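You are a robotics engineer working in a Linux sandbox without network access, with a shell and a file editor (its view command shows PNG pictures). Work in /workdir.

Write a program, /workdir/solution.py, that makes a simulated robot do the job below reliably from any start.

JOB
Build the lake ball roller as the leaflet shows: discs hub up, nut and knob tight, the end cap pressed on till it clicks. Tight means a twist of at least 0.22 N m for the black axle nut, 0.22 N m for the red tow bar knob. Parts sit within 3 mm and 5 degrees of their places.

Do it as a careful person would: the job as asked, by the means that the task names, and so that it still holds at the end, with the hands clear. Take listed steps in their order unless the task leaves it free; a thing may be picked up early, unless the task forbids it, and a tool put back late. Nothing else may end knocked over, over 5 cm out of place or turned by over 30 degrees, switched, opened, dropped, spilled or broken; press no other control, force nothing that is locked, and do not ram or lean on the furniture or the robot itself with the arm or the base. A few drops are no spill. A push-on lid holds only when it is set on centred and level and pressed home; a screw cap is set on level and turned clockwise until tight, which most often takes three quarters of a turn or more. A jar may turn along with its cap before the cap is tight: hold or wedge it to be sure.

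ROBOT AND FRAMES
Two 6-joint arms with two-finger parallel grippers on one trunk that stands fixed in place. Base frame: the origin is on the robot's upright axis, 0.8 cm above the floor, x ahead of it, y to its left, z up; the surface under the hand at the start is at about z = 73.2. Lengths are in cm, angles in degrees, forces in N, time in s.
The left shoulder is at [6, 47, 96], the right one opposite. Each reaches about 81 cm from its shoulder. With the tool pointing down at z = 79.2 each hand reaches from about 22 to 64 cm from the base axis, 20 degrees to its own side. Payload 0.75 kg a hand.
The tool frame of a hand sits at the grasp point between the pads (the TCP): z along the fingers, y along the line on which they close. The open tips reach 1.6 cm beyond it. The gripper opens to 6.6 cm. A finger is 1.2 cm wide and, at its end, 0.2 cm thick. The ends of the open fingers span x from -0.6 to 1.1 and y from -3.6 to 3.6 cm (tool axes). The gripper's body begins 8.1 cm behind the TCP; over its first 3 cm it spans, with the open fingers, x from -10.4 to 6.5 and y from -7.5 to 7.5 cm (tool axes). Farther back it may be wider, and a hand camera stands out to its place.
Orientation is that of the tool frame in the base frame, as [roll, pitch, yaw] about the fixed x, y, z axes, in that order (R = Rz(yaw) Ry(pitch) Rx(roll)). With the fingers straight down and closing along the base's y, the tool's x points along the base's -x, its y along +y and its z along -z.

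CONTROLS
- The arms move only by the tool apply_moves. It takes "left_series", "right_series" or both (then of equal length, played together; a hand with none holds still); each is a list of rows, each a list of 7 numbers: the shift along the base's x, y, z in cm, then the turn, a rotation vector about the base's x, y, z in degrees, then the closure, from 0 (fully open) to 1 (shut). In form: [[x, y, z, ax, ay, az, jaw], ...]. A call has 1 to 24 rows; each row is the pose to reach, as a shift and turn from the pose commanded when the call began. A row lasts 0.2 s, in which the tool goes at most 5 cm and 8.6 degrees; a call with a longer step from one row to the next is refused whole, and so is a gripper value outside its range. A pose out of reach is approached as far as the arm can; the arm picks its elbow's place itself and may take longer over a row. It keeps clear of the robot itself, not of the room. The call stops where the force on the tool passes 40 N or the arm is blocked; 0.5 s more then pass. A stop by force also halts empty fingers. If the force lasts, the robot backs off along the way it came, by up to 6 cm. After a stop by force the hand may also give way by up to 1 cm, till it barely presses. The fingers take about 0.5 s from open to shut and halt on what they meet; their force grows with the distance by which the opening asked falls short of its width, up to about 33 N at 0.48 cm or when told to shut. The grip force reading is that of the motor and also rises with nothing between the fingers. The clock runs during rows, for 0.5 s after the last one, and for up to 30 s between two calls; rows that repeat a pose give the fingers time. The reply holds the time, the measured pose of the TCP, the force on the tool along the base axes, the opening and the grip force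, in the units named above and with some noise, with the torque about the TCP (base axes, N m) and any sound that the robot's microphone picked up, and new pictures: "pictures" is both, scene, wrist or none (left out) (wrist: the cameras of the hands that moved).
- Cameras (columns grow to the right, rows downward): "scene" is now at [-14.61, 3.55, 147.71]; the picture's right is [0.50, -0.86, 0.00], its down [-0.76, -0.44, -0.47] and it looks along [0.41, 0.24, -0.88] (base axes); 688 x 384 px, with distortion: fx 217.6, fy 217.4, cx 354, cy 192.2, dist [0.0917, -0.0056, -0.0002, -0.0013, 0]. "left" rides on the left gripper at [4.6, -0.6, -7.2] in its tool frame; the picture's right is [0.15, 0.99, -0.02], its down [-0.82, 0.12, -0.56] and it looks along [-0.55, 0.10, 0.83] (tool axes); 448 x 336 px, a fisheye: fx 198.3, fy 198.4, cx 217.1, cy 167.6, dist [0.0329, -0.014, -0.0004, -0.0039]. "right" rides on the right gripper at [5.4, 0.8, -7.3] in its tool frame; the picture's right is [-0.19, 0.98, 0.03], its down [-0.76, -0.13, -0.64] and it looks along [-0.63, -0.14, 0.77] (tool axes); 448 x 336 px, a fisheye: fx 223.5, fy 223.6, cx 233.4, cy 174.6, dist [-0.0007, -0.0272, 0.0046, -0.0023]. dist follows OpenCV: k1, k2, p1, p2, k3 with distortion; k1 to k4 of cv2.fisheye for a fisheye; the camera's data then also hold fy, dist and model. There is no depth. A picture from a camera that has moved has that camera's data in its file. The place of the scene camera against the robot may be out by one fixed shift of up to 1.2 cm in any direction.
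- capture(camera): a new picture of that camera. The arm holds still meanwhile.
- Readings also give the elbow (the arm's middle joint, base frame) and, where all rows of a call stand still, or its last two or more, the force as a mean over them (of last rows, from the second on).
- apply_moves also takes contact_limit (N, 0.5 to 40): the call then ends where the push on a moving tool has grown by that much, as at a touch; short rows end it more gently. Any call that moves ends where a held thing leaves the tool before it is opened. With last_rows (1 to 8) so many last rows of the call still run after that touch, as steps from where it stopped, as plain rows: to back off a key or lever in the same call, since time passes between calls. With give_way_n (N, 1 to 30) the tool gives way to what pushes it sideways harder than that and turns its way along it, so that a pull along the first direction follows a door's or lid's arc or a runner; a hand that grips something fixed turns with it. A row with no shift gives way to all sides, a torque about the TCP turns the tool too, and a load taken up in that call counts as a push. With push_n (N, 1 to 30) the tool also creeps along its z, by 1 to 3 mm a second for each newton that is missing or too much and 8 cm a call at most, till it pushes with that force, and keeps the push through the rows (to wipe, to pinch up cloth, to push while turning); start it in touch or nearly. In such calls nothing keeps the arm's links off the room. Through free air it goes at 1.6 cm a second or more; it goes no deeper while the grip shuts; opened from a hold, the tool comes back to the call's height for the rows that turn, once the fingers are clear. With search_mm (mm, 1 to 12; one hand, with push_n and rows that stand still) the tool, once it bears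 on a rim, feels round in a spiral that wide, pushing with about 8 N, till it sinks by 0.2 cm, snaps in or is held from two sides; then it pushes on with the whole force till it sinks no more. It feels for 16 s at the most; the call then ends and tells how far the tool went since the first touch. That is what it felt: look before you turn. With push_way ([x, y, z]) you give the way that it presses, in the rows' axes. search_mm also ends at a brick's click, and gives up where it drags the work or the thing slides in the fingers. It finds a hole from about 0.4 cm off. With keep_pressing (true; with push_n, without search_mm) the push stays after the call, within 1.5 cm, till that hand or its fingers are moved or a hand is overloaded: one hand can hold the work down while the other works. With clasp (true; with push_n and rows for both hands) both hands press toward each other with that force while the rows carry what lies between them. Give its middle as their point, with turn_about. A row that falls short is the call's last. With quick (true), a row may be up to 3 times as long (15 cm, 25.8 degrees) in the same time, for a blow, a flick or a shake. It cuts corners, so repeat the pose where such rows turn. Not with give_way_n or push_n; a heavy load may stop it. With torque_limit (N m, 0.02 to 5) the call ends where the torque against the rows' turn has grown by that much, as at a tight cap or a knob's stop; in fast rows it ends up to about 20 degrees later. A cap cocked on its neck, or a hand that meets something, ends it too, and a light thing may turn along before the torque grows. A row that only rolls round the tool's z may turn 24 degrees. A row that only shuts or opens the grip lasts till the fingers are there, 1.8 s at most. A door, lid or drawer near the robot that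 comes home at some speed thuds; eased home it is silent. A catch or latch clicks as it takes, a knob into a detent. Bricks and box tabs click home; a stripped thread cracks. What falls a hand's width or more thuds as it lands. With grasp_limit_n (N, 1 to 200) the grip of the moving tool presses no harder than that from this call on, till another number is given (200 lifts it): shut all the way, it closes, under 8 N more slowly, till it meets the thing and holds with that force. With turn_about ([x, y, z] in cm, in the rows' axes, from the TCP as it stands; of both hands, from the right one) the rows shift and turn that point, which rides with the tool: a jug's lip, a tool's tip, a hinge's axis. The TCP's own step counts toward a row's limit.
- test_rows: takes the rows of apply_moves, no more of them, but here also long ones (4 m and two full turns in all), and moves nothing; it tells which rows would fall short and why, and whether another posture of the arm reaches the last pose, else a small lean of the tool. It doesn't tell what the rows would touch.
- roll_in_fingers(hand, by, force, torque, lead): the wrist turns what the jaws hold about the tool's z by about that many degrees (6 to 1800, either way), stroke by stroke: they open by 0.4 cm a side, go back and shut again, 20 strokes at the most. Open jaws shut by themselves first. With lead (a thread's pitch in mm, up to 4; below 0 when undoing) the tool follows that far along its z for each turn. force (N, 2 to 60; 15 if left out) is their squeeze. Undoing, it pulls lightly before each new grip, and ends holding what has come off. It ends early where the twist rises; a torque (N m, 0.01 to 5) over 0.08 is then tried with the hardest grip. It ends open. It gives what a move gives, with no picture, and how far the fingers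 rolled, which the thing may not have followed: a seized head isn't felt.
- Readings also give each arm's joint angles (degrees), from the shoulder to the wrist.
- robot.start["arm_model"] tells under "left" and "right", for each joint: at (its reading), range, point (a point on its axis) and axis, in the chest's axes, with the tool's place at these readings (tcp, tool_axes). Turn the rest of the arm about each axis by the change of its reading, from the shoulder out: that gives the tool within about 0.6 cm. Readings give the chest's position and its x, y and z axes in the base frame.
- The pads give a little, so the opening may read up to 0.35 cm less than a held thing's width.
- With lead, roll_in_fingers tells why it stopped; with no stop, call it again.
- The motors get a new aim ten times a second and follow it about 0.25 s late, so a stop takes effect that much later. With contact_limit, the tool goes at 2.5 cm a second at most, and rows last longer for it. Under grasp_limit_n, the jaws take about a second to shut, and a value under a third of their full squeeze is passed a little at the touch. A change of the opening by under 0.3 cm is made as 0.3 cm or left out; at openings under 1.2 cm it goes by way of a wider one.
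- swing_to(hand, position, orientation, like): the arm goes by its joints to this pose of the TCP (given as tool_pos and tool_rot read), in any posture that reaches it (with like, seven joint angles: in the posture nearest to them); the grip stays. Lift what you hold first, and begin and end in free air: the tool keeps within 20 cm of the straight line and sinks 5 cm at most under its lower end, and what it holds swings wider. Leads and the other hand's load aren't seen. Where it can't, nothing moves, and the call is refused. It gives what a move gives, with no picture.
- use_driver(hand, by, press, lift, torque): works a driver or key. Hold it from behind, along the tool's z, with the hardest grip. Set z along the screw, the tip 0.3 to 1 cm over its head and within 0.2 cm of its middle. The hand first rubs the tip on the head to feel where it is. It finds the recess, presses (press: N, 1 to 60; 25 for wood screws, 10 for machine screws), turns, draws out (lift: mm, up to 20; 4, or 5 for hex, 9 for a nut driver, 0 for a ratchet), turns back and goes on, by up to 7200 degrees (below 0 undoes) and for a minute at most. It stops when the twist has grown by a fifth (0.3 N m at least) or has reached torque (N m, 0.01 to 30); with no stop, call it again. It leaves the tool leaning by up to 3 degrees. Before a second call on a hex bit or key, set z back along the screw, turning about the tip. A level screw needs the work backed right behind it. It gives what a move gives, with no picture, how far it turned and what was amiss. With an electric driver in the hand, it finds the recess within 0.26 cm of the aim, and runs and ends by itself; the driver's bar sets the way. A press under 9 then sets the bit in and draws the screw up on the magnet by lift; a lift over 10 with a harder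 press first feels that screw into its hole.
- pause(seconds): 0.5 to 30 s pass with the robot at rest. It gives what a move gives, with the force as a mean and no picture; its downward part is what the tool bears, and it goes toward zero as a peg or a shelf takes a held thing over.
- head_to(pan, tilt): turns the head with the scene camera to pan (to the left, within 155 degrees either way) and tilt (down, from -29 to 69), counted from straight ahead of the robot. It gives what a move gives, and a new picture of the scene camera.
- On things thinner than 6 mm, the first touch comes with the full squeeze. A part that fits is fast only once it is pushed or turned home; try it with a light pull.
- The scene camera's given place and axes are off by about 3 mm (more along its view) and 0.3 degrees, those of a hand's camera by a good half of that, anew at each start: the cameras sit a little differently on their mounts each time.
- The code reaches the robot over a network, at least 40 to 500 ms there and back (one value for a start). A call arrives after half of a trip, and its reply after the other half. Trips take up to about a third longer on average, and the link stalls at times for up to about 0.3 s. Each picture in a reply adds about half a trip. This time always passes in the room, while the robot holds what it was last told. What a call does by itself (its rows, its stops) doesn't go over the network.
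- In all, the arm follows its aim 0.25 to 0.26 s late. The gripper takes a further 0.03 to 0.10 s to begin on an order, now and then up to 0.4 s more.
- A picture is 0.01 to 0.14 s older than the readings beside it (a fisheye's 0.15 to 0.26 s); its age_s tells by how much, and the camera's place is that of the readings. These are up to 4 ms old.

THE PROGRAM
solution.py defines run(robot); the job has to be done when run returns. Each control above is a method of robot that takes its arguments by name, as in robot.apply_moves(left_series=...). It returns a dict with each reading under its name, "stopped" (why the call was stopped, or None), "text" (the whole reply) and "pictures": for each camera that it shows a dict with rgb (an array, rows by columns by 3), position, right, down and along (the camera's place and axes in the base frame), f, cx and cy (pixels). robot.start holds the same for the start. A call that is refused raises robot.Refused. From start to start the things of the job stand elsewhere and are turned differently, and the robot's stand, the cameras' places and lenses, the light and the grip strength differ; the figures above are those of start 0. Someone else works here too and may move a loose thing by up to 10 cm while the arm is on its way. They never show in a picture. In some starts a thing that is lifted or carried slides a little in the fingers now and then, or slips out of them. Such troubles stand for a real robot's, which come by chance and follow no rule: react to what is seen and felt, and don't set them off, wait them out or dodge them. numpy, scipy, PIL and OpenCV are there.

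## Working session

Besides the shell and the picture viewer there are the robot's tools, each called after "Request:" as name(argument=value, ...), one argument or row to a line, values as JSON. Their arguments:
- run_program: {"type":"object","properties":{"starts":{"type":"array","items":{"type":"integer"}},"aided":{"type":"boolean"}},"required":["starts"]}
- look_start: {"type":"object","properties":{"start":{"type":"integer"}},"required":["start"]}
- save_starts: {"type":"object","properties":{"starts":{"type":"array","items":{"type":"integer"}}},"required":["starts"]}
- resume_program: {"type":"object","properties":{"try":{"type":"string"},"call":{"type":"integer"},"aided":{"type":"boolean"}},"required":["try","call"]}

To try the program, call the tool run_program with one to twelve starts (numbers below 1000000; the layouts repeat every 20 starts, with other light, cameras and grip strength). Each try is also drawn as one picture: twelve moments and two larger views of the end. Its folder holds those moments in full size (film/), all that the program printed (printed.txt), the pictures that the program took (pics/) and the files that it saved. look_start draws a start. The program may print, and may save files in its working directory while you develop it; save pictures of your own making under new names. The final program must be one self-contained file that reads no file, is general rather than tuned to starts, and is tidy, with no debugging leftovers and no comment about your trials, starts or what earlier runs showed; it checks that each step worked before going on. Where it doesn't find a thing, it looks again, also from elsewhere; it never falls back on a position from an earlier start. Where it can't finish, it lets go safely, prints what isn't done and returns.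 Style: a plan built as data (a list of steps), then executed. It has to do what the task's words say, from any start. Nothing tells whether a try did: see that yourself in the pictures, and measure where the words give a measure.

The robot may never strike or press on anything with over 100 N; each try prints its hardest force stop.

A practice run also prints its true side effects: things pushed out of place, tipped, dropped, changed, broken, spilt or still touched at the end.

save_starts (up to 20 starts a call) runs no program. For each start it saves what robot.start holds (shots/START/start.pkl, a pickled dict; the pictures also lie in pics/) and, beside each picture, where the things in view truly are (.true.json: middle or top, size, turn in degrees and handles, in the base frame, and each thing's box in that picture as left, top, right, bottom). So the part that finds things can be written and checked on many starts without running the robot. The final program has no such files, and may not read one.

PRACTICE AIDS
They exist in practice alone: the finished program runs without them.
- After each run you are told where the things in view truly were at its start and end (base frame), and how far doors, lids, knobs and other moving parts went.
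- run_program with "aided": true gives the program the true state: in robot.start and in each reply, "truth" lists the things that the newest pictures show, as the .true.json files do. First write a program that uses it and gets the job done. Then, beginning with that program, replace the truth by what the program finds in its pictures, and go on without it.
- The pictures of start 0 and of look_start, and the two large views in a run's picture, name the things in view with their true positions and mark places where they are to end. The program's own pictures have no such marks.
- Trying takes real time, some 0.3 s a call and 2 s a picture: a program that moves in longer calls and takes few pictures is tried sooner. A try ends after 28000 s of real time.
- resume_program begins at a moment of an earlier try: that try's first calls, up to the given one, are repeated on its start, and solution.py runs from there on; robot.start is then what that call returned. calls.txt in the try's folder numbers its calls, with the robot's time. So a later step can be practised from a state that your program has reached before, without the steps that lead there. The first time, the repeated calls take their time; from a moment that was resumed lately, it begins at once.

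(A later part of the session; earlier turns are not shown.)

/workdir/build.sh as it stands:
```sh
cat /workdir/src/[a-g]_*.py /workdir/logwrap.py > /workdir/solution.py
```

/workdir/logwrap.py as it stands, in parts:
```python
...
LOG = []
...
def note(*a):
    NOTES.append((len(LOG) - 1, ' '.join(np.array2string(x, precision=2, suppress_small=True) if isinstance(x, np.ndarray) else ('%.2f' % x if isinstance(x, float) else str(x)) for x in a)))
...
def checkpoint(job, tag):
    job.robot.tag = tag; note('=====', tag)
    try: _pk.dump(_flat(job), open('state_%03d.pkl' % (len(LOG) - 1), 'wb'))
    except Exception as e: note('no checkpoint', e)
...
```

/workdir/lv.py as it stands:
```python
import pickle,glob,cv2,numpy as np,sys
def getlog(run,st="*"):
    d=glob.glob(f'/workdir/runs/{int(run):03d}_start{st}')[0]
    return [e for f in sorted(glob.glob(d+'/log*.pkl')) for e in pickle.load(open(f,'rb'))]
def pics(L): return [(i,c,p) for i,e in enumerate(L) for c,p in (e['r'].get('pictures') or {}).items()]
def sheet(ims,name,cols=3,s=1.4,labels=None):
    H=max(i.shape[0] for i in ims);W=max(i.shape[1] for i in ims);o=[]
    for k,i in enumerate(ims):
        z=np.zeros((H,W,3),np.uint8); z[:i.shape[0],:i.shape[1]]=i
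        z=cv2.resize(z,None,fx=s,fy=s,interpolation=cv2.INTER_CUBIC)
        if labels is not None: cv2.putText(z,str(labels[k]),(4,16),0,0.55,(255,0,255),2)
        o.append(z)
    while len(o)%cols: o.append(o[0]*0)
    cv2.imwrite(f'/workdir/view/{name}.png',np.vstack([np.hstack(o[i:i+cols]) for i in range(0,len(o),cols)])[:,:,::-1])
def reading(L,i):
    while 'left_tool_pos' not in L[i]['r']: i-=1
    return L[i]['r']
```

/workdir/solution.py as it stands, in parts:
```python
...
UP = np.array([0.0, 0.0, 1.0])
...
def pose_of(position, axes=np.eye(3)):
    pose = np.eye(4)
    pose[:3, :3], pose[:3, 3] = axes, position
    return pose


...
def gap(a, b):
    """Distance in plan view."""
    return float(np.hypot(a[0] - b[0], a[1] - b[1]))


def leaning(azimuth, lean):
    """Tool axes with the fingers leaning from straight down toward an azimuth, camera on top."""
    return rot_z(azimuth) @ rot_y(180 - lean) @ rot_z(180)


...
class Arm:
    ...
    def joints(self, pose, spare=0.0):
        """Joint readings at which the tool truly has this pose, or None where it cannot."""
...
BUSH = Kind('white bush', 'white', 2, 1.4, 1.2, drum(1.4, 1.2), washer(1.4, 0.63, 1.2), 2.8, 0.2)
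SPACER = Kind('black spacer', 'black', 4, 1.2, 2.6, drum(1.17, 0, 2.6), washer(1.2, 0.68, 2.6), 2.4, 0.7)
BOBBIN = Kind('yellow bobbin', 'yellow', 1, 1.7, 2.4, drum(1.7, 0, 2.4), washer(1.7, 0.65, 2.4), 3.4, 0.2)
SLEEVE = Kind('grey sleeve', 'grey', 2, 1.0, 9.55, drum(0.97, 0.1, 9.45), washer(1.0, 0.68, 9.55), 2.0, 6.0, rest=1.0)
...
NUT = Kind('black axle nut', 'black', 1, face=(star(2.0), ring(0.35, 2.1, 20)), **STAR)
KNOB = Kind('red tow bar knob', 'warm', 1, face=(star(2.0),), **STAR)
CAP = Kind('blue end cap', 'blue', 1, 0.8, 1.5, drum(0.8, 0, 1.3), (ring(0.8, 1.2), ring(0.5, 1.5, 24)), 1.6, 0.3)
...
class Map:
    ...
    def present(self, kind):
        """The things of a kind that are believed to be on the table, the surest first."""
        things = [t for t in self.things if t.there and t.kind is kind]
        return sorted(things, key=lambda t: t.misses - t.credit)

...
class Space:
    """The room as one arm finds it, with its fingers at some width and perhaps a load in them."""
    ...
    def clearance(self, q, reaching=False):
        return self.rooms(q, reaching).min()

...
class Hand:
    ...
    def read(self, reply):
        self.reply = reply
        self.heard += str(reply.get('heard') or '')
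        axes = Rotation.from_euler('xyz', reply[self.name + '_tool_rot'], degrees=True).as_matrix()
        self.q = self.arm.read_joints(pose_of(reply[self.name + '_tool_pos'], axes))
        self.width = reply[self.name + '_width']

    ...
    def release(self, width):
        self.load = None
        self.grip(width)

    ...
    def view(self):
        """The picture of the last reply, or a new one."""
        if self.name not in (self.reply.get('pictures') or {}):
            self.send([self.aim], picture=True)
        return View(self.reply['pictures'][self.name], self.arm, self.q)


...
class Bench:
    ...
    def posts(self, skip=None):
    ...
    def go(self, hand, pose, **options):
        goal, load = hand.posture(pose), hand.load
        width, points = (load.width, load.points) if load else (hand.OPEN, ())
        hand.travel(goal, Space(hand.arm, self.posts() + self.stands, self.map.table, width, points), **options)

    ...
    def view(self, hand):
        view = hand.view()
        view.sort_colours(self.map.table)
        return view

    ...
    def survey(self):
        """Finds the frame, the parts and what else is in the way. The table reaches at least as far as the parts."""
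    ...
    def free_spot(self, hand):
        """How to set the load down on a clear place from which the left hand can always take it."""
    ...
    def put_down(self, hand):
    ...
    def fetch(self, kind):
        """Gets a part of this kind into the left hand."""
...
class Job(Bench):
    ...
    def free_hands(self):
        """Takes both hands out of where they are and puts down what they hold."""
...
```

```bash
cd /workdir && cat src/f_job.py
```

```text
# ---------------------------------------------------------------------------------------------
# Fitting the parts
# ---------------------------------------------------------------------------------------------

SEARCH = np.vstack([np.zeros((3, 3)), ring(0.8, 0, 3), -ring(0.8, 0, 3), ring(1.4, 0, 6), ring(2.3, 0, 9)])


def hover(kind):
    """Height over a rod's tip at which a part arrives."""
    return 2.5 + 0.3 * kind.grip


class Job(Bench):
    TRIES = 4

    def __init__(self, robot):
        super().__init__(robot)
        self.placed = None      # the rod on which the part of the present step already is
        self.done = 0

    def approach(self, load, rod, depths):
        """The easiest way down a rod for a load: its cost, azimuth and bank, and the lowest of these heights that it gets to."""
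        arm, options = self.left.arm, [(np.inf, 0, 0, 0)]
        space = Space(arm, self.posts(rod), self.map.table, opening(load.kind))
        seat = self.seat(rod, load.kind, 0)
        for turn, bank in product((0, 180), range(-8, 9, 2)) if load.kind is BAR else product(range(0, 360, 10), [0]):
            azimuth, banked, worst = heading(seat[:, 0]) + turn, replace(load, bank=bank), 0
            cost = 0.2 * abs(wrap(azimuth - heading(seat[:3, 3] - arm.shoulder) - 30)) + 25 * abs(bank)
            for height in (rod.top + hover(load.kind), rod.top + 1, *depths):
                q = arm.joints(banked.tool_at(seat[:3, 3] + height * UP, azimuth), 3)
                if q is None:
                    break
                worst = max(worst, 2 * strain(q) + cramp(max(space.clearance(q), 0.2)))
                if height < rod.top:
                    options.append((cost + worst + 12 * height, azimuth, bank, height))
        return min(options)

    def sight_tip(self, view, rod, reach):
        """Corrects the place of a rod by a picture of its tip, or of the nut on it."""
        guess = self.on_rod(rod, rod.top)
        if rod.stack and rod.stack[-1][0] in (NUT, KNOB):
            nut = view.inspect(rod.stack[-1][0], self.seat(rod, *rod.stack[-1]), 2 * reach)
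            seen = None if nut is None else nut[:3, 3]
        else:
            seen = view.seek_tip(guess, reach)
        if seen is not None:
            rod.offset = rod.offset + (seen - guess) * (1 - UP)
            rod.sighted = True

    def bring(self, kind, rod, depths):
        """Fetches a part and holds it just over a rod's tip. Returns the azimuth and the height to go down to."""
        hand, rods = self.left, self.rods.values() if kind is BAR else [rod]

        def over(rise):
            return self.seat(rod, kind, rod.top + rise)[:3, 3]

        ways = {lean: self.approach(Load.usual(kind, lean - 2), rod, depths) for lean in LEANS if LEANS[lean] < DETOUR}
        best = min(ways, key=lambda lean: ways[lean][0] + LEANS[lean])
        least, azimuth, bank, _ = ways[best]
        if np.isinf(least):
            raise Trouble(f'the {rod.name} is out of reach')
        self.awkward = {(kind, lean): np.clip(way[0] - least, 0, DETOUR) for lean, way in ways.items()}
        if not rod.sighted or rod.level > SHOULDER - 1:
            usual, hand.jaw = replace(Load.usual(kind, best), bank=bank), 0
            self.go(hand, usual.tool_at(over(1.2 - kind.grip), azimuth), hold=2, picture=True)
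            view = self.view(hand)
            for each in rods:
                self.sight_tip(view, each, 0.3 if each.stack else 0.7)
        load = self.fetch(kind)
        cost, azimuth, load.bank, lowest = self.approach(load, rod, depths)
        note('approach', np.array([cost - 12 * depths[-1], azimuth, load.bank, lowest, load.lean]))
        if cost > least + 600:
            raise Trouble(f'the {kind.name} does not get to the {rod.name} as it is held')
        self.go(hand, load.tool_at(over(hover(kind)), azimuth), picture=True)
        self.check_hold()
        if kind is BAR:
            held = load.tool_at(over(0), azimuth) @ load.pose
            azimuth += wrap(heading(self.seat(rod, kind, 0)[:, 0]) - heading(held[:, 0]), 180)
        hand.slide(load.tool_at(over(0.5), azimuth), 0.8)
        hand.way_out = load.tool_at(over(2.5), azimuth)
        return azimuth, lowest

    def holding_at(self, rod, height, azimuth, aside=0):
        load = self.left.load
        return load.tool_at(self.seat(rod, load.kind, height)[:3, 3] + aside, azimuth)

    def check_hold(self):
        """Parts that are pressed on need a better hold than those that slide home."""
        kind = self.left.load.kind
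        if self.regard(self.left) > (0.35 if kind in (NUT, KNOB, CAP) else 0.8):
            raise Trouble(f'the {kind.name} has shifted in the fingers')

    def held_back(self, pose, pace=0.4):
        """Goes down to a pose. Returns by how much the load stays above it; the side bar tips in the fingers instead."""
        hand, load = self.left, self.left.load
        hand.sink(pose, pace, picture=load.kind is BAR)
        if load.kind is BAR:
            self.check_hold()
        note('held', hand.miss(pose, load.foot), (pose @ load.pose)[2, 0] / DEG, ft(hand)[:3])
        return hand.miss(pose, load.foot)[2] + abs((pose @ load.pose)[2, 0]) * ROD_SPAN / 2

    def work_past(self, rod, azimuth, ledge, play):
        """Brings the load past a ledge on which it may catch, feeling round for the way."""
        hand, load = self.left, self.left.load
        for attempt, aside in enumerate(SEARCH * play):
            above, below = (self.holding_at(rod, ledge + rise, azimuth, aside) for rise in (0.35, -0.6))
            if attempt or np.hypot(*hand.miss(above, load.foot)[:2]) > 0.5 * play:
                hand.settle(above, load.foot, max(0.45 * play, 0.06), 1.5 if ledge == rod.top else 0.7)
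            short = self.held_back(below)
            if 0.17 < short < 0.42:
                short = self.held_back(shifted(below, -0.3 * UP)) - 0.12
            note('past', ledge, attempt, short)
            if short < 0.3:
                return
            hand.slide(above, 0.5, learn=False, picture=True)
            self.check_hold()
        raise Trouble(f'the {load.kind.name} does not go on')

    def lower(self, pose, pace=0.4):
        if self.held_back(pose, pace) > 0.7 and self.held_back(pose, pace) > 0.9:
            raise Trouble(f'the {self.left.load.kind.name} jams')

    def enter(self, rod, level):
        rod.stack.append((self.left.load.kind, level))
        self.placed = rod

    def strike_off(self):
        if self.placed:
            self.placed.stack.pop()
        self.placed = None

    def let_go(self, rod):
        """Leaves the load on the rod and takes the hand up and off."""
        hand, kind = self.left, self.left.load.kind
        hand.way_out = shifted(hand.way_out, -(0.5 + kind.grip) * UP)
        hand.release(opening(kind))
        hand.withdraw(hold=2, picture=True)
        if kind not in (BAR, CAP):
            self.sight_tip(self.view(hand), rod, 0.3)

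    def check(self, rod):
        """Looks from the side whether the topmost part sits where it belongs; if it lies on the table, it is fitted anew."""
        hand, (kind, level) = self.left, rod.stack[-1]
        seat, tip = self.seat(rod, kind, level), self.on_rod(rod, 31.5)
        for azimuth in heading(tip - hand.arm.shoulder) + np.array([30, 75, -30]):
            poses = [pose_of(tip - 9.5 * rot_z(azimuth)[:, 0], leaning(azimuth, lean)) for lean in (25, 35, 10)]
            for pose in [pose for pose in poses if hand.arm.joints(pose) is not None][:1]:
                hand.jaw = 0
                self.go(hand, pose, hold=2, picture=True)
                view = self.view(hand)
                if view.inspect(kind, seat, 0.6) is not None if kind is BAR else view.shows(kind, seat):
                    return
        self.upset.add(kind.name)
        self.look_round()
        if sum(thing.credit > 1.5 for thing in self.map.present(kind)) > self.wanted(kind):
            self.strike_off()
        raise Trouble(f'the {kind.name} is not seen in its place')

    def thread(self, kind, rod):
        """Guides a part over a rod's tip and shoulder, as far down as the hand can go, and lets it slide home."""
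        hand = self.left
        if not self.placed:
            depths = np.maximum(rod.top - kind.grip - np.array([4.5, 5.5, 6.5, 7.5]), rod.level)
            azimuth, lowest = self.bring(kind, rod, np.minimum(depths, max(SHOULDER - 1.5, rod.level)))
            self.work_past(rod, azimuth, rod.top, 0.3)
            self.enter(rod, rod.level)
            hand.sink(self.holding_at(rod, SHOULDER + 0.5, azimuth), 0.6, picture=True)
            self.regard(hand)
            if SHOULDER + 0.5 + kind.height < rod.top:
                self.sight_tip(self.view(hand), rod, 0.3)
            self.work_past(rod, azimuth, SHOULDER, 0.14)
            self.lower(self.holding_at(rod, lowest, azimuth), 1.0)
            self.let_go(rod)
        self.check(rod)

    def bridge(self, kind, rod):
        """Lays the side bar over the taller rod, then sways it about that one until it is over the other too."""
        hand, other = self.left, min(each.top for each in self.rods.values())
        if not self.placed:
            azimuth, _ = self.bring(kind, rod, [SHOULDER])
            self.work_past(rod, azimuth, rod.top, 0.13)
            self.enter(rod, SHOULDER)
            for sway in (1.2, 0.6, 1.8, 1.2, 2.5):
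                self.lower(self.holding_at(rod, other + 0.3, azimuth))
                poses = [turned(self.holding_at(rod, other + 0.3 - share, azimuth), sway * np.sin(6 * np.pi * share) * UP,
                                self.on_rod(rod, 0)) for share in np.linspace(0, 1, 37)]
                hand.follow([hand.posture(pose) for pose in poses], keep=True, learn=False, contact_limit=20)
                if self.held_back(shifted(poses[-1], -0.2 * UP)) < 0.5:
                    break
            self.lower(self.holding_at(rod, SHOULDER - 0.1, azimuth), 0.6)
            self.let_go(rod)
        self.check(rod)

    def screw_on(self, kind, rod):
        """Sets a nut or knob level on its thread and turns it tight."""
        hand, start = self.left, BAR_TOP + THREAD
        if not self.placed:
            azimuth, _ = self.bring(kind, rod, [start])
            self.work_past(rod, azimuth, rod.top, 0.1)
            self.lower(self.holding_at(rod, start - 0.3, azimuth))
            rod.flats, rod.pad, rod.turns = hand.azimuth, np.array([0.3, hand.load.foot[1], 1.0]), 0.0
            self.enter(rod, start)
            self.let_go(rod)
        self.check(rod)
        self.tighten(rod)
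        self.check(rod)

    def stroke(self, rod, pose_at):
        """The easiest way to turn a nut, as the lean and the azimuths from which and to which the hand turns."""
        arm, options = self.left.arm, []
        space = Space(arm, self.posts(rod), self.map.table, 4.8)
        for lean in (-8, -15, -22, -29, -36, -43):
            costs = []
            for azimuth in range(0, 360, 20):
                postures = [arm.joints(shifted(pose_at(azimuth, lean), rise * UP)) for rise in (0, 4)]
                if any(q is None for q in postures) or abs(postures[0][5]) > 150:
                    costs.append(np.inf)
                else:
                    q = postures[0]
                    costs.append(strain(q) + 2 * max(0, 72 - q[2]) + 10 / np.clip(space.clearance(q), 0.01, 1))
            options += [(np.roll(costs, -first)[:1 + sweep // 20].max() - lean + 6000 / sweep, lean, 20 * first + sweep, 20 * first)
                        for first in range(18) for sweep in (60, 120, 180)]
        cost, lean, start, end = min(options)
        note('stroke', np.array(min(options)))
        if np.isinf(cost):
            raise Trouble(f'the hand cannot turn at the {rod.name}')
        return lean, start, end

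    def tighten(self, rod):
        """Turns a nut or knob down, stroke by stroke, until it has resisted well beyond the twist asked for."""
        hand, kind, firm = self.left, rod.stack[-1][0], 0

        def pose_at(azimuth, lean):
            return pose_of(self.on_rod(rod, rod.stack[-1][1] + 1.5), leaning(azimuth, lean)) @ pose_of(-rod.pad)

        def turn(a, b, step, **options):
            azimuths = np.linspace(a, b, 2 + int(abs(a - b) / step))[1:]
            return hand.follow([hand.posture(pose_at(azimuth, lean)) for azimuth in azimuths], **options)

        lean, start, end = self.stroke(rod, pose_at)
        begin, hand.jaw = start - (start - rod.flats) % 60, 1 - 4.8 / hand.OPEN
        self.go(hand, shifted(pose_at(begin, lean), 4 * UP))
        hand.way_out = hand.pose
        hand.slide(pose_at(begin, lean), 1.0)
        while firm < 4:
            hand.grip(0)
            if abs(hand.width - kind.span) > 0.6 or rod.turns > 3 * THREAD / PITCH:
                raise Trouble(f'the {kind.name} does not get tight')
            azimuth, wary = begin, firm > 0
            while firm < 4 and azimuth > end + 2:
                target = max(azimuth - 5, end) if wary else end
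                stopped = turn(azimuth, target, 6, learn=False, hold=2, **({} if wary else {'torque_limit': 0.3}))
                azimuth = target + wrap(hand.azimuth - target) if stopped and not wary else target
                if not stopped:
                    firm = (firm + 1 + (hand.twist > 0.55)) * (hand.twist > 0.3)
                wary = bool(stopped) or firm > 0
                note('turn', rod.turns, hand.width, azimuth - start, hand.twist, firm, ft(hand), hand.miss(pose_at(azimuth, lean), rod.pad))
            rod.turns, begin = rod.turns + (begin - azimuth) / 360, start
            rod.stack[-1] = kind, BAR_TOP + max(THREAD - PITCH * rod.turns, 0) * (firm < 4)
            rod.flats, hand.way_out = hand.azimuth, shifted(pose_at(azimuth, lean), 4 * UP)
            hand.grip(4.8)
            if firm < 4:
                turn(azimuth, start, 8)
                hand.way_out = shifted(pose_at(start, lean), 4 * UP)
        hand.withdraw()
        if rod.turns * PITCH < THREAD - 0.3:
            raise Trouble(f'the {kind.name} has seized before it is down')

    def press_on(self, kind, rod):
        """Presses a cap onto a rod's tip until it is heard to take."""
        hand = self.left
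        if not self.placed:
            azimuth, _ = self.bring(kind, rod, [rod.top - CAP_DEPTH])
            hand.heard = ''
            self.work_past(rod, azimuth, rod.top, 0.1)
            for depth in np.arange(1.0, 2.7, 0.2):
                pose = self.holding_at(rod, rod.top - depth, azimuth)
                stopped = hand.slide(pose, 0.4, shifted(pose, 0.2 * UP), learn=False)
                note('press', depth, hand.miss(pose, hand.load.foot), ft(hand), hand.heard)
                if stopped or hand.clicked:
                    break
            if not hand.clicked:
                raise Trouble(f'the {kind.name} does not click')
            self.enter(rod, rod.top - CAP_DEPTH)
            self.let_go(rod)
        self.check(rod)

    def free_hands(self):
        """Takes both hands out of where they are and puts down what they hold."""
        for hand in (self.left, self.right):
            if hand.jaw == 1 and not hand.load:
                hand.grip(hand.width + 1.8)
            hand.withdraw()
            if hand.lost:
                self.upset.add(hand.lost.name)
                hand.lost = None
            if hand.load:
                self.strike_off()
                self.put_down(hand)
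        self.park(self.right)

    def stand_clear(self):
        self.park(self.left)

    def attempt(self, step):
        """Tries a step several times. Returns what stood in its way at last, or None."""
        arguments = (step.kind, self.rods[step.rod]) if step.kind else ()
        self.placed = obstacle = None
        for _ in range(self.TRIES):
            try:
                if obstacle:
                    self.free_hands()
                step.action(self, *arguments)
                return None
            except (Trouble, self.robot.Refused) as trouble:
                obstacle = str(trouble)
                note('TROUBLE', obstacle)
                print(f'{step}: {obstacle}')
                for rod in self.rods.values():
                    rod.sighted = False
        return obstacle

    def carry_out(self, plan):
        for index, step in enumerate(plan):
            if index < self.done: continue  # DEV
            self.done = index; checkpoint(self, str(step))  # DEV
            obstacle = self.attempt(step)
            if obstacle:
                self.attempt(Step(Job.free_hands))
                self.attempt(Step(Job.stand_clear))
                print(f'Stopped because {obstacle}. Not done:', '; '.join(map(str, plan[index:-1][:2])))
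                return
        checkpoint(self, 'end')  # DEV
        print('The roller is built.')
```

```bash
cd /workdir && sh build.sh && python3 -c "import solution" && cat dev.py && cat nt.sh && cat exp.py | head -40; df -h /workdir | tail -1
```

```text
import glob,pickle,sys,time,re,json
for f in sorted(glob.glob('/workdir/src/[a-g]_*.py')): exec(compile(open(f).read(),f,'exec'))
from lv import getlog,pics,reading,sheet
np.set_printoptions(precision=2,suppress=True,linewidth=220)
def mkarms(): return {'left':Arm('left',[6,47,96]),'right':Arm('right',[6,-47,96])}
def rpose(r,h): return pose_of(r[h+'_tool_pos'],Rotation.from_euler('xyz',r[h+'_tool_rot'],degrees=True).as_matrix())
def mkview(L,i,c,arms):
    p=L[i]['r']['pictures'][c]
    if c=='scene': return View(p)
    return View(p,arms[c],arms[c].read_joints(rpose(reading(L,i),c)))
def truth(run,s,which='start'):
    T={}
    for c in ('scene','left','right'):
        for t in json.load(open(f'/workdir/shots/{s%20}/pics/000_{c}.true.json'))['things']: T[tuple(t['centre'])]=t
    return list(T.values())
def draw(v,items,s=2,box=None):
    im=cv2.resize(v.rgb,None,fx=s,fy=s,interpolation=cv2.INTER_CUBIC)
    for pts,col in items:
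        for u in v.project(pts): cv2.circle(im,tuple(np.int32((u+.5)*s-.5)),0 if s<3 else 1,col,-1)
    return im
def survey(run,s):
    L=getlog(run,s); arms=mkarms(); M=Map(list(arms.values()))
    for i,c,p in pics(L):
        if i==0 or L[i]['tag']=='shape': continue
        v=mkview(L,i,c,arms); v.shown=M.add(v); v.i=i
    return M,arms,L
def note(*a): print(*[np.round(x,2) if isinstance(x,(np.ndarray,float)) else x for x in a])
_src=open('/workdir/logwrap.py').read(); exec(_src[_src.index('def restore'):])
class Fake:
    def __init__(s,start): s.start=start
def fakejob(run,s,call):
    L=getlog(run,s); d=pickle.load(open(f'/workdir/runs/{run:03d}_start{s}/state_{call:03d}.pkl','rb'))
    return restore(Fake(L[0]['r']),d),L
def quiet(): globals()['note']=lambda *a: None
def layouts():
    out={}
    for run in (22,23):
        for d in sorted(glob.glob(f'/workdir/runs/{run:03d}_start*')):
            s=int(d.split('start')[1]); out[s%20]=(run,s,int(sorted(glob.glob(d+'/state_*'))[1][-7:-4]))
    return dict(sorted(out.items()))
def lightjob(run,s,call):
    L=pickle.load(open(f'/workdir/runs/{run:03d}_start{s}/log00.pkl','rb')); job=restore(Fake(L[0]['r']),pickle.load(open(f'/workdir/runs/{run:03d}_start{s}/state_{call:03d}.pkl','rb')))
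    i=[i for i,c,p in pics(L) if c=='scene'][1]; v=mkview(L,i,'scene',None); job.map.place_view(v); v.sort_colours(job.map.table)
    job.look_round=lambda *a: v; job.survey(); return job
# nt.sh RUN_DIR [grep pattern]: compact notes
grep -v '^ ' /workdir/runs/$1/notes.txt | sed '/settle/s/\] \[.*//' | grep -v 'settle [12]' | grep -E "${2:-.}" | tr -s ' ' | cut -c1-${3:-130}
def run(robot):
    job = Job(robot); hand = job.left
    def test(pose):
        rows=[]
        for p in (shifted(pose, 8*UP), pose):
            rows.append([*(p[:3,3]-hand.aim[:3,3]), *rot_vector(p[:3,:3]@hand.aim[:3,:3].T), 0.05])
        r = robot.test_rows(left_series=np.array(rows).tolist())
        return r['text']
    first = True
    for az in (270,):
        job.go(hand, pose_of([30, 12, 100], leaning(az, 20)))
        good = test(pose_of([30, 12, 95], leaning(az, 20))); print(good)
        for lean in (35, 20, 0):
            for z in (72, 74, 75, 76, 77, 78, 80):
                lo, hi = 20.0, 30.0
                for _ in range(6):
                    x = (lo+hi)/2
                    pose = grasp_pose(BAR, np.array([x, 12, z]), az, lean)
                    t = test(pose)
                    if t == good: hi = x
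                    else:
                        lo = x
                        if first: print(t); first = False
                pose = grasp_pose(BAR, np.array([hi, 12, z]), az, lean)
                print(lean, z, round(hi, 2), round(distances(carry(pose, hand_points(6.2)), ROBOT).min(), 2), end=' | ')
            print()
/dev/vda        252G  6.5G   75G   8% /
```

Request:
run_program(
  starts=[45,90,72],
  aided=true,
)

```text
start 45: the program ran to its end; ended at 2211 s after 772 calls; force stops 0; side effects: none; picture: runs/027_start45/film.png
truly, at the start (base frame, cm): white bush middle [37.5, 19.5, 74.0], turned -57.0 degrees; orange disc middle [68.9, -16.0, 74.2], turned -96.0 degrees; black spacer middle [27.0, 30.1, 74.7], turned -64.0 degrees; green disc middle [37.5, 28.3, 74.2], turned -83.0 degrees; black spacer middle [30.5, -9.6, 74.7], turned -123.0 degrees; green disc middle [46.1, 45.5, 74.2], turned 65.0 degrees; black spacer middle [46.2, -30.5, 74.7], turned -90.0 degrees; green disc middle [32.5, 46.0, 74.2], turned 112.0 degrees; black spacer middle [45.4, -5.2, 74.7], turned 28.0 degrees; orange disc middle [57.9, 19.9, 74.2], turned -171.0 degrees; white bush middle [63.1, 3.8, 74.0], turned 2.0 degrees; grey sleeve middle [50.9, -30.6, 79.2], turned -55.0 degrees; yellow rope bobbin middle [42.3, -8.7, 74.6], turned 32.0 degrees; grey sleeve middle [54.2, -34.3, 79.2], turned -139.0 degrees; side bar middle [29.2, 14.2, 75.4], turned -88.0 degrees; black axle nut middle [34.2, -37.8, 74.4], turned 95.0 degrees
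truly, at the end (base frame, cm): orange disc middle [48.9, 12.6, 93.5], turned -76.0 degrees; green disc middle [48.9, 12.6, 80.5], turned 177.0 degrees; green disc middle [49.0, 12.7, 84.9], turned -29.0 degrees; black spacer middle [49.0, 12.6, 87.0], turned 169.0 degrees; green disc middle [48.9, 12.6, 89.2], turned 0.0 degrees; black spacer middle [49.0, 12.7, 91.4], turned 156.0 degrees; orange disc middle [49.0, 12.7, 76.2], turned 148.0 degrees; grey sleeve middle [49.9, 3.6, 79.0], turned 50.0 degrees; yellow rope bobbin middle [49.9, 3.6, 85.0], turned 118.0 degrees; grey sleeve middle [50.0, 3.5, 91.0], turned 6.0 degrees; side bar middle [49.4, 8.1, 96.3], turned 97.0 degrees; black axle nut middle [48.9, 12.7, 97.7], turned -161.0 degrees; red tow bar knob middle [50.0, 3.5, 97.7], turned 21.0 degrees; blue end cap middle [48.9, 12.7, 99.8], turned -84.0 degrees
The roller is built.

start 90: the program ran to its end; ended at 2209 s after 658 calls; force stops 0; side effects: none; picture: runs/027_start90/film.png
truly, at the start (base frame, cm): white bush middle [23.9, -4.8, 74.6], turned -1.0 degrees; orange disc middle [48.8, -4.9, 74.8], turned 110.0 degrees; black spacer middle [31.8, 18.4, 75.3], turned 40.0 degrees; green disc middle [56.1, 14.4, 74.8], turned 91.0 degrees; black spacer middle [54.7, -22.3, 75.3], turned 147.0 degrees; green disc middle [42.9, 37.3, 74.8], turned 13.0 degrees; black spacer middle [40.3, -1.8, 75.3], turned 172.0 degrees; green disc middle [30.7, 65.9, 74.8], turned 131.0 degrees; black spacer middle [66.5, -15.8, 75.3], turned 77.0 degrees; orange disc middle [24.1, 30.6, 74.8], turned -170.0 degrees; white bush middle [30.6, -0.8, 74.6], turned 20.0 degrees; grey sleeve middle [42.2, -20.4, 79.8], turned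 -144.0 degrees; yellow rope bobbin middle [24.6, -25.3, 75.2], turned 8.0 degrees; grey sleeve middle [44.1, -23.0, 79.8], turned -23.0 degrees; side bar middle [25.1, 12.3, 76.0], turned -93.0 degrees; black axle nut middle [50.5, -15.2, 75.0], turned -120.0 degrees
truly, at the end (base frame, cm): orange disc middle [42.3, 18.3, 94.2], turned 134.0 degrees; black spacer middle [42.3, 18.2, 83.3], turned -44.0 degrees; green disc middle [42.3, 18.3, 85.5], turned -112.0 degrees; black spacer middle [42.2, 18.2, 87.7], turned -43.0 degrees; green disc middle [42.3, 18.2, 81.2], turned -40.0 degrees; green disc middle [42.3, 18.3, 89.8], turned 20.0 degrees; orange disc middle [42.3, 18.3, 76.8], turned -2.0 degrees; grey sleeve middle [43.1, 9.1, 91.6], turned -31.0 degrees; yellow rope bobbin middle [43.0, 9.2, 85.6], turned 96.0 degrees; grey sleeve middle [43.0, 9.1, 79.6], turned 128.0 degrees; side bar middle [42.7, 13.6, 96.9], turned -85.0 degrees; black axle nut middle [42.2, 18.3, 98.3], turned -89.0 degrees; red tow bar knob middle [43.1, 9.1, 98.3], turned -94.0 degrees; blue end cap middle [42.2, 18.3, 100.4], turned 144.0 degrees
The roller is built.

start 72: the program ran to its end; ended at 2003 s after 643 calls; force stops 0; side effects: none; picture: runs/027_start72/film.png
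truly, at the start (base frame, cm): white bush middle [42.1, -5.4, 73.7], turned 145.0 degrees; orange disc middle [28.8, 41.3, 73.9], turned 123.0 degrees; black spacer middle [30.6, 4.1, 74.4], turned 109.0 degrees; green disc middle [55.5, 9.8, 73.9], turned -118.0 degrees; black spacer middle [48.8, -20.1, 74.4], turned 144.0 degrees; green disc middle [39.9, 59.6, 73.9], turned -136.0 degrees; black spacer middle [52.1, -9.5, 74.4], turned 116.0 degrees; green disc middle [25.5, 55.3, 73.9], turned -60.0 degrees; black spacer middle [28.2, -18.5, 74.4], turned 166.0 degrees; orange disc middle [52.7, 44.1, 73.9], turned -154.0 degrees; white bush middle [26.5, -4.4, 73.7], turned 73.0 degrees; grey sleeve middle [33.8, -7.0, 78.9], turned -169.0 degrees; yellow rope bobbin middle [38.0, 18.9, 74.3], turned -175.0 degrees; grey sleeve middle [36.8, -10.9, 78.9], turned 4.0 degrees; side bar middle [31.4, 15.4, 75.1], turned 89.0 degrees; black axle nut middle [36.7, -19.8, 74.1], turned -170.0 degrees
truly, at the end (base frame, cm): orange disc middle [44.1, 23.9, 75.9], turned 19.0 degrees; green disc middle [44.1, 23.9, 88.9], turned -134.0 degrees; black spacer middle [44.1, 23.9, 82.4], turned 59.0 degrees; green disc middle [44.1, 23.9, 80.3], turned 144.0 degrees; green disc middle [44.1, 23.9, 84.6], turned 171.0 degrees; orange disc middle [44.0, 23.9, 93.3], turned -95.0 degrees; grey sleeve middle [45.0, 14.7, 78.7], turned -27.0 degrees; yellow rope bobbin middle [45.0, 14.7, 84.7], turned -129.0 degrees; grey sleeve middle [45.0, 14.7, 90.7], turned 29.0 degrees; side bar middle [44.6, 19.3, 96.0], turned -84.0 degrees; black axle nut middle [44.1, 23.9, 97.4], turned 162.0 degrees; red tow bar knob middle [44.9, 14.8, 97.4], turned -140.0 degrees;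 blue end cap middle [44.1, 23.9, 99.5], turned 133.0 degrees
The roller is built.
```

```bash
cd /workdir; for s in 45 90 72; do echo == $s; sh nt.sh 027_start$s 'TROUBLE|STOP'; grep -c past runs/027_start$s/notes.txt; done; sh nt.sh 027_start72 'past|=====' | tail -45; ls runs/027_start72
```

```text
== 45
604 STOP stopped in row 3 (left hand): the torque grew by the amount asked; the commanded pose is now the measured one
721 STOP stopped in row 7 (left hand): the torque grew by the amount asked; the commanded pose is now the measured one
724 STOP stopped in row 3 (left hand): the torque grew by the amount asked; the commanded pose is now the measured one
38
== 90
486 STOP stopped in row 8 (left hand): the torque grew by the amount asked; the commanded pose is now the measured one
603 STOP stopped in row 11 (left hand): the torque grew by the amount asked; the commanded pose is now the measured one
652 STOP left hand out of reach, approached as far as the arm can
32
== 72
487 STOP stopped in row 6 (left hand): the torque grew by the amount asked; the commanded pose is now the measured one
610 STOP stopped in row 6 (left hand): the torque grew by the amount asked; the commanded pose is now the measured one
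37
107 ===== thread black spacer (axle)
134 past 26.60 0 0.11
140 past 22.50 0 0.58
146 past 22.50 1 -0.13
150 ===== thread green disc (axle)
159 past 26.60 0 -0.05
163 past 22.50 0 -0.03
167 ===== thread black spacer (axle)
191 past 26.60 0 0.05
193 past 22.50 0 -0.02
197 ===== thread green disc (axle)
206 past 26.60 0 0.11
211 past 22.50 0 0.66
215 past 22.50 1 -0.03
219 ===== thread black spacer (axle)
245 past 26.60 0 0.01
248 past 22.50 0 -0.03
252 ===== thread orange disc (axle)
265 past 26.60 0 -0.09
268 past 22.50 0 -0.05
272 ===== thread white bush (axle)
282 past 26.60 0 0.03
288 past 22.50 0 0.05
292 ===== thread grey sleeve (tow bar)
303 past 24.80 0 -0.05
305 past 22.50 0 0.06
309 ===== thread yellow bobbin (tow bar)
317 past 24.80 0 0.07
321 past 22.50 0 -0.48
325 ===== thread grey sleeve (tow bar)
335 past 24.80 0 0.06
338 past 22.50 0 -0.05
342 ===== bridge side bar (axle)
355 past 26.60 0 -0.03
365 ===== screw on red tow bar knob (tow bar)
391 past 24.80 0 0.44
396 past 24.80 1 0.43
403 past 24.80 2 0.43
406 past 24.80 3 0.08
495 ===== screw on black axle nut (axle)
529 past 26.60 0 -0.21
618 ===== press on blue end cap (axle)
634 past 26.60 0 0.11
640 ===== stand clear
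643 ===== end
calls.txt
film
film.png
log00.pkl
log01.pkl
log02.pkl
log03.pkl
log04.pkl
log05.pkl
notes.txt
pics
printed.txt
solution.py
state_002.pkl
state_024.pkl
state_033.pkl
state_052.pkl
state_073.pkl
state_090.pkl
state_107.pkl
state_150.pkl
state_167.pkl
state_197.pkl
state_219.pkl
state_252.pkl
state_272.pkl
state_292.pkl
state_309.pkl
state_325.pkl
state_342.pkl
state_365.pkl
state_495.pkl
state_618.pkl
state_640.pkl
state_643.pkl
```

View /workdir/runs/027_start72/film.png

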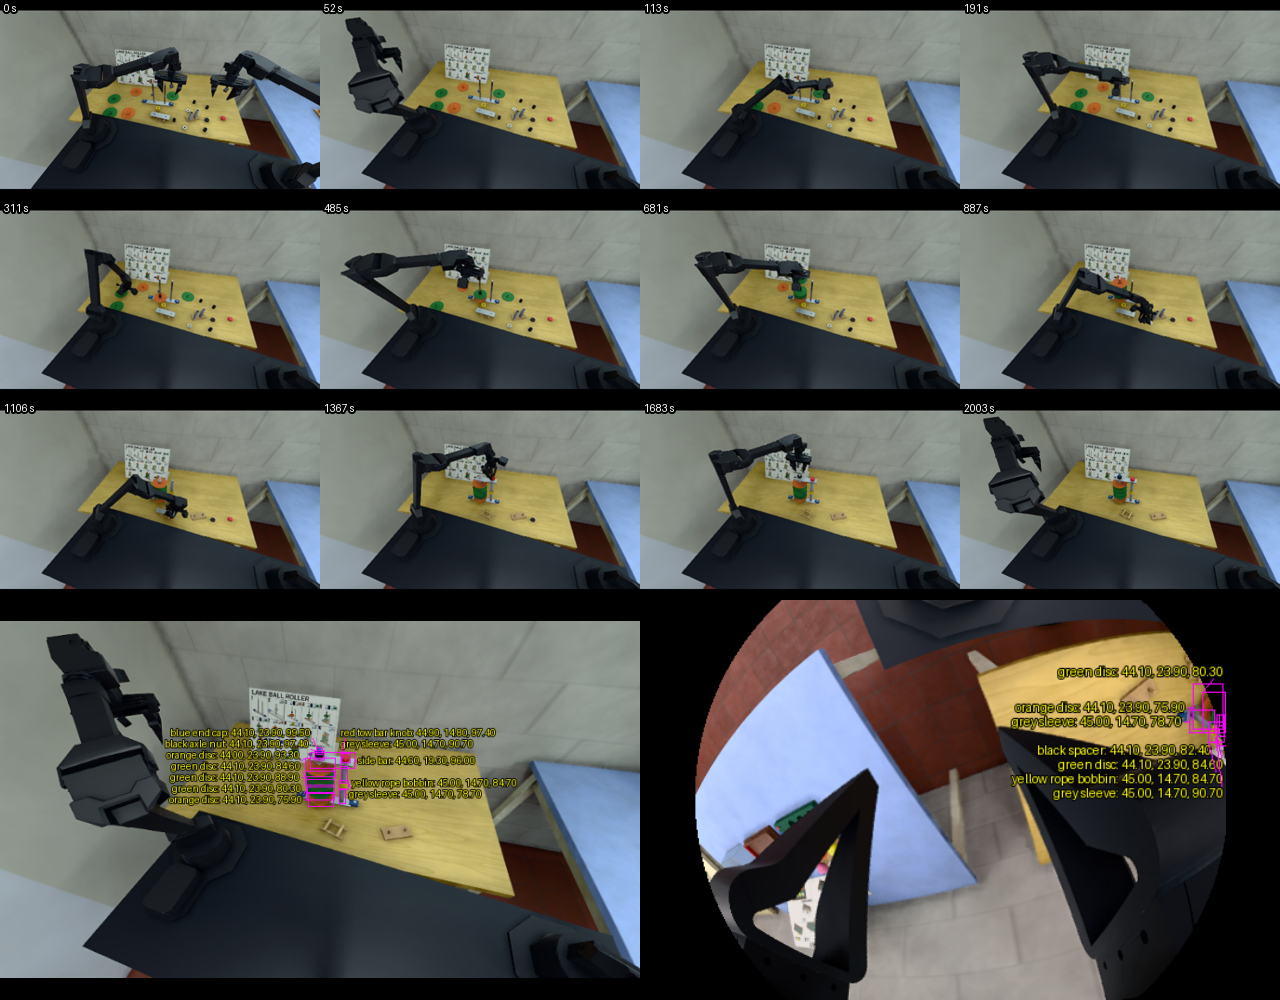

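```bash
cd /workdir && cp -r src src_v5 && cat > exp_drop.py <<'EOF'

class X(Job):
    ignore = []
    def loose(self, *kinds):
        things = super().loose(*kinds)
        return [t for t in things if not (len(kinds) == 1 and any(gap(t.place, p) < 1.5 for p in self.ignore))]
def truths(job, kind):
    for e in LOG[::-1]:
        t = [t for t in e['r'].get('truth', []) if kind.name.split()[-1] in t['name'] and not any(gap(t['centre'], p) < 1.5 for p in job.ignore)]
        if t: return [(x['centre'], x['yaw'], x['tilt']) for x in t]
def run(robot):
    job = X(robot); hand = job.left
    job.survey()
    rng = np.random.default_rng(int(abs(job.map.table) * 1e4))
    for kind in (SPACER, BUSH, BOBBIN, SLEEVE, KNOB, NUT, CAP):
        checkpoint(job, 'drop ' + kind.name)
        try:
            job.ignore = []
            load = job.fetch(kind)
            job.ignore = [t.place for t in job.map.present(kind)]
            grasp = job.free_spot(hand)
            spot = job.map.pose(grasp.thing)[:3, 3]
            for _ in range(30):
                lean, h = rng.choice([load.lean, -10, -30, -50]), rng.choice([6, 10, 20])
                pose = pose_of(spot + (h + kind.grip) * UP, leaning(grasp.azimuth + rng.choice([0, 90, 180, 270]), lean))
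                q = hand.arm.joints(pose)
                if q is not None and Space(hand.arm, job.posts(), job.map.table, 6.6, load.points).clearance(q) > 1: break
            job.go(hand, pose)
            hand.release(6.6); hand.lost = kind
            hand.read(robot.pause(seconds=3))
            note('DROP', kind.name, spot, float(lean - load.lean), int(h))
            checkpoint(job, 'recover ' + kind.name)
            for attempt in range(3):
                try:
                    job.free_hands()
                    load = job.fetch(kind); break
                except Trouble as e:
                    note('TROUBLE', str(e), truths(job, kind))
            else:
                print(kind.name, 'NOT recovered', truths(job, kind)); continue
            hand.view()
            print(kind.name, 'recovered', truths(job, kind)[0][2]); note('GOT', truths(job, kind))
            job.put_down(hand)
        except Trouble as e:
            note('TROUBLE', str(e)); print(kind.name, e)
            try: job.free_hands()
            except Trouble: pass
EOF
cat src/[a-g]_*.py exp_drop.py logwrap.py > solution.py && python3 -c "import solution"
```

```text
(no output)
```

Request:
run_program(
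  starts=[72,71,43,66],
  aided=true,
)

```text
start 72: the program ran to its end; ended at 409 s after 112 calls; force stops 0; side effects: lr sleeve is still touched; picture: runs/028_start72/film.png
truly, at the start (base frame, cm): white bush middle [42.1, -5.4, 73.7], turned 145.0 degrees; orange disc middle [28.8, 41.3, 73.9], turned 123.0 degrees; black spacer middle [30.6, 4.1, 74.4], turned 109.0 degrees; green disc middle [55.5, 9.8, 73.9], turned -118.0 degrees; black spacer middle [48.8, -20.1, 74.4], turned 144.0 degrees; green disc middle [39.9, 59.6, 73.9], turned -136.0 degrees; black spacer middle [52.1, -9.5, 74.4], turned 116.0 degrees; green disc middle [25.5, 55.3, 73.9], turned -60.0 degrees; black spacer middle [28.2, -18.5, 74.4], turned 166.0 degrees; orange disc middle [52.7, 44.1, 73.9], turned -154.0 degrees; white bush middle [26.5, -4.4, 73.7], turned 73.0 degrees; grey sleeve middle [33.8, -7.0, 78.9], turned -169.0 degrees; yellow rope bobbin middle [38.0, 18.9, 74.3], turned -175.0 degrees; grey sleeve middle [36.8, -10.9, 78.9], turned 4.0 degrees; side bar middle [31.4, 15.4, 75.1], turned 89.0 degrees; black axle nut middle [36.7, -19.8, 74.1], turned -170.0 degrees
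truly, at the end (base frame, cm): 
black spacer NOT recovered [([34.1, 44.2, 74.4], 82.0, 99)]
white bush the side bar slipped out of the fingers
yellow bobbin recovered 179
4, in run
    try: _run(_Spy(robot))
         ~~~~^^^^^^^^^^^^^
  File "solution.py", line 1970, in run
    print(kind.name, 'recovered', truths(job, kind)[0][2]); note('GOT', truths(job, kind))
                                  ~~~~~~~~~~~~~~~~~^^^
TypeError: 'NoneType' object is not subscriptable

start 71: the program ran to its end; ended at 878 s after 239 calls; force stops 0; side effects: lr knob is still touched; picture: runs/028_start71/film.png
truly, at the start (base frame, cm): white bush middle [39.2, -16.4, 74.3], turned -103.0 degrees; orange disc middle [58.2, 73.6, 74.5], turned -82.0 degrees; black spacer middle [44.3, -8.8, 75.0], turned 81.0 degrees; green disc middle [30.3, 43.5, 74.5], turned -105.0 degrees; black spacer middle [56.8, 3.8, 75.0], turned 155.0 degrees; green disc middle [61.5, 25.4, 74.5], turned -96.0 degrees; black spacer middle [36.8, 9.1, 75.0], turned -121.0 degrees; green disc middle [53.8, 47.4, 74.5], turned -121.0 degrees; black spacer middle [38.7, 19.4, 75.0], turned 26.0 degrees; orange disc middle [37.2, 60.9, 74.5], turned -66.0 degrees; white bush middle [37.0, 33.7, 74.3], turned -94.0 degrees; grey sleeve middle [34.6, -3.9, 79.5], turned 77.0 degrees; yellow rope bobbin middle [51.3, -22.2, 74.9], turned 166.0 degrees; grey sleeve middle [36.3, -9.1, 79.5], turned -131.0 degrees; side bar middle [31.2, 21.1, 75.7], turned 53.0 degrees; black axle nut middle [24.9, 25.6, 74.7], turned 145.0 degrees
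truly, at the end (base frame, cm): white bush middle [39.2, -16.4, 74.3], turned -103.0 degrees; orange disc middle [58.2, 73.6, 74.5], turned -82.0 degrees; black spacer middle [44.3, -8.8, 75.0], turned 81.0 degrees; green disc middle [30.3, 43.5, 74.5], turned -105.0 degrees; green disc middle [61.5, 25.4, 74.5], turned -96.0 degrees; black spacer middle [36.8, 9.1, 75.0], turned -121.0 degrees; green disc middle [53.8, 47.4, 74.5], turned -121.0 degrees; black spacer middle [38.7, 19.4, 75.0], turned 26.0 degrees; orange disc middle [37.2, 60.9, 74.5], turned -66.0 degrees; grey sleeve middle [43.7, 3.3, 78.5], turned 119.0 degrees; grey sleeve middle [36.3, -9.1, 79.5], turned -131.0 degrees; side bar middle [31.2, 21.1, 75.7], turned 53.0 degrees; black axle nut middle [24.9, 25.6, 74.7], turned 145.0 degrees; red tow bar knob middle [43.3, 45.7, 81.0], turned 53.0 degrees; blue end cap middle [41.4, 51.2, 74.5], turned 27.0 degrees; bar rest middle [32.3, 22.3, 74.5], turned -90.0 degrees
black spacer NOT recovered [([57.5, 78.4, 75.3], 31.0, 180)]
white bush recovered 1
yellow bobbin recovered 179
grey sleeve recovered 1
4, in run
    try: _run(_Spy(robot))
         ~~~~^^^^^^^^^^^^^
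  File "solution.py", line 1970, in run
    print(kind.name, 'recovered', truths(job, kind)[0][2]); note('GOT', truths(job, kind))
                                  ~~~~~~~~~~~~~~~~~^^^
TypeError: 'NoneType' object is not subscriptable

start 43: the program ran to its end; ended at 1333 s after 350 calls; force stops 0; side effects: lr cap is still touched; picture: runs/028_start43/film.png
truly, at the start (base frame, cm): white bush middle [33.4, -25.9, 75.2], turned -152.0 degrees; orange disc middle [56.5, 62.3, 75.5], turned 131.0 degrees; black spacer middle [30.1, 30.2, 76.0], turned -143.0 degrees; green disc middle [60.4, 47.1, 75.5], turned 172.0 degrees; black spacer middle [25.1, -13.5, 76.0], turned 160.0 degrees; green disc middle [66.9, 18.2, 75.5], turned 79.0 degrees; black spacer middle [25.6, -1.3, 76.0], turned -80.0 degrees; green disc middle [42.8, 69.9, 75.5], turned -88.0 degrees; black spacer middle [29.5, -22.8, 76.0], turned -22.0 degrees; orange disc middle [42.0, 50.0, 75.5], turned -10.0 degrees; white bush middle [46.2, 7.4, 75.2], turned 104.0 degrees; grey sleeve middle [39.3, -3.8, 80.4], turned -89.0 degrees; yellow rope bobbin middle [46.7, -8.7, 75.8], turned -42.0 degrees; grey sleeve middle [39.0, -7.5, 80.4], turned 27.0 degrees; side bar middle [36.2, 31.0, 76.6], turned 80.0 degrees; black axle nut middle [56.6, 18.5, 75.7], turned 140.0 degrees
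truly, at the end (base frame, cm): 
black spacer recovered 1
white bush recovered 179
yellow bobbin recovered 0
grey sleeve recovered 0
red tow bar knob NOT recovered None
black axle nut recovered 0
4, in run
    try: _run(_Spy(robot))
         ~~~~^^^^^^^^^^^^^
  File "solution.py", line 1970, in run
    print(kind.name, 'recovered', truths(job, kind)[0][2]); note('GOT', truths(job, kind))
                                  ~~~~~~~~~~~~~~~~~^^^
TypeError: 'NoneType' object is not subscriptable

start 66: the program ran to its end; ended at 687 s after 197 calls; force stops 0; side effects: none; picture: runs/028_start66/film.png
truly, at the start (base frame, cm): white bush middle [31.7, -3.6, 75.3], turned 70.0 degrees; orange disc middle [46.4, 64.1, 75.5], turned -36.0 degrees; black spacer middle [38.4, 22.6, 76.0], turned 130.0 degrees; green disc middle [29.8, 44.2, 75.5], turned 100.0 degrees; black spacer middle [30.0, -12.6, 76.0], turned 119.0 degrees; green disc middle [55.3, 15.8, 75.5], turned -154.0 degrees; black spacer middle [23.4, 17.3, 76.0], turned 0.0 degrees; green disc middle [24.5, 69.1, 75.5], turned -9.0 degrees; black spacer middle [59.0, -5.5, 76.0], turned -155.0 degrees; orange disc middle [54.7, 30.7, 75.5], turned -7.0 degrees; white bush middle [38.1, 11.9, 75.3], turned 177.0 degrees; grey sleeve middle [46.9, -2.3, 80.5], turned 12.0 degrees; yellow rope bobbin middle [31.8, 2.3, 75.9], turned 56.0 degrees; grey sleeve middle [44.7, -9.7, 80.5], turned -144.0 degrees; side bar middle [30.3, 27.7, 76.7], turned 89.0 degrees; black axle nut middle [30.9, -18.6, 75.7], turned 110.0 degrees
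truly, at the end (base frame, cm): white bush middle [31.7, -3.6, 75.3], turned 70.0 degrees; orange disc middle [46.4, 64.1, 75.5], turned -36.0 degrees; black spacer middle [38.4, 22.6, 76.0], turned 130.0 degrees; green disc middle [29.8, 44.2, 75.5], turned 100.0 degrees; black spacer middle [30.0, -12.6, 76.0], turned 119.0 degrees; green disc middle [55.3, 15.8, 75.5], turned -154.0 degrees; black spacer middle [33.3, 60.6, 76.0], turned -178.0 degrees; green disc middle [24.5, 69.1, 75.5], turned -9.0 degrees; black spacer middle [59.0, -5.5, 76.0], turned -155.0 degrees; orange disc middle [54.7, 30.7, 75.5], turned -7.0 degrees; grey sleeve middle [36.3, 69.4, 79.5], turned -48.0 degrees; yellow rope bobbin middle [39.3, 6.6, 75.9], turned 80.0 degrees; grey sleeve middle [44.8, -9.3, 80.5], turned -143.0 degrees; side bar middle [30.3, 27.7, 76.7], turned 89.0 degrees; blue end cap middle [31.1, 8.6, 75.5], turned 91.0 degrees; peg block middle [45.4, -4.7, 76.3], turned -118.0 degrees
black spacer recovered 179
white bush recovered 0
yellow bobbin recovered 2
grey sleeve recovered 1
red tow bar knob NOT recovered None
black axle nut NOT recovered [([42.1, 49.8, 81.4], 160.0, 179)]
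blue end cap the black axle nut slipped out of the fingers
```

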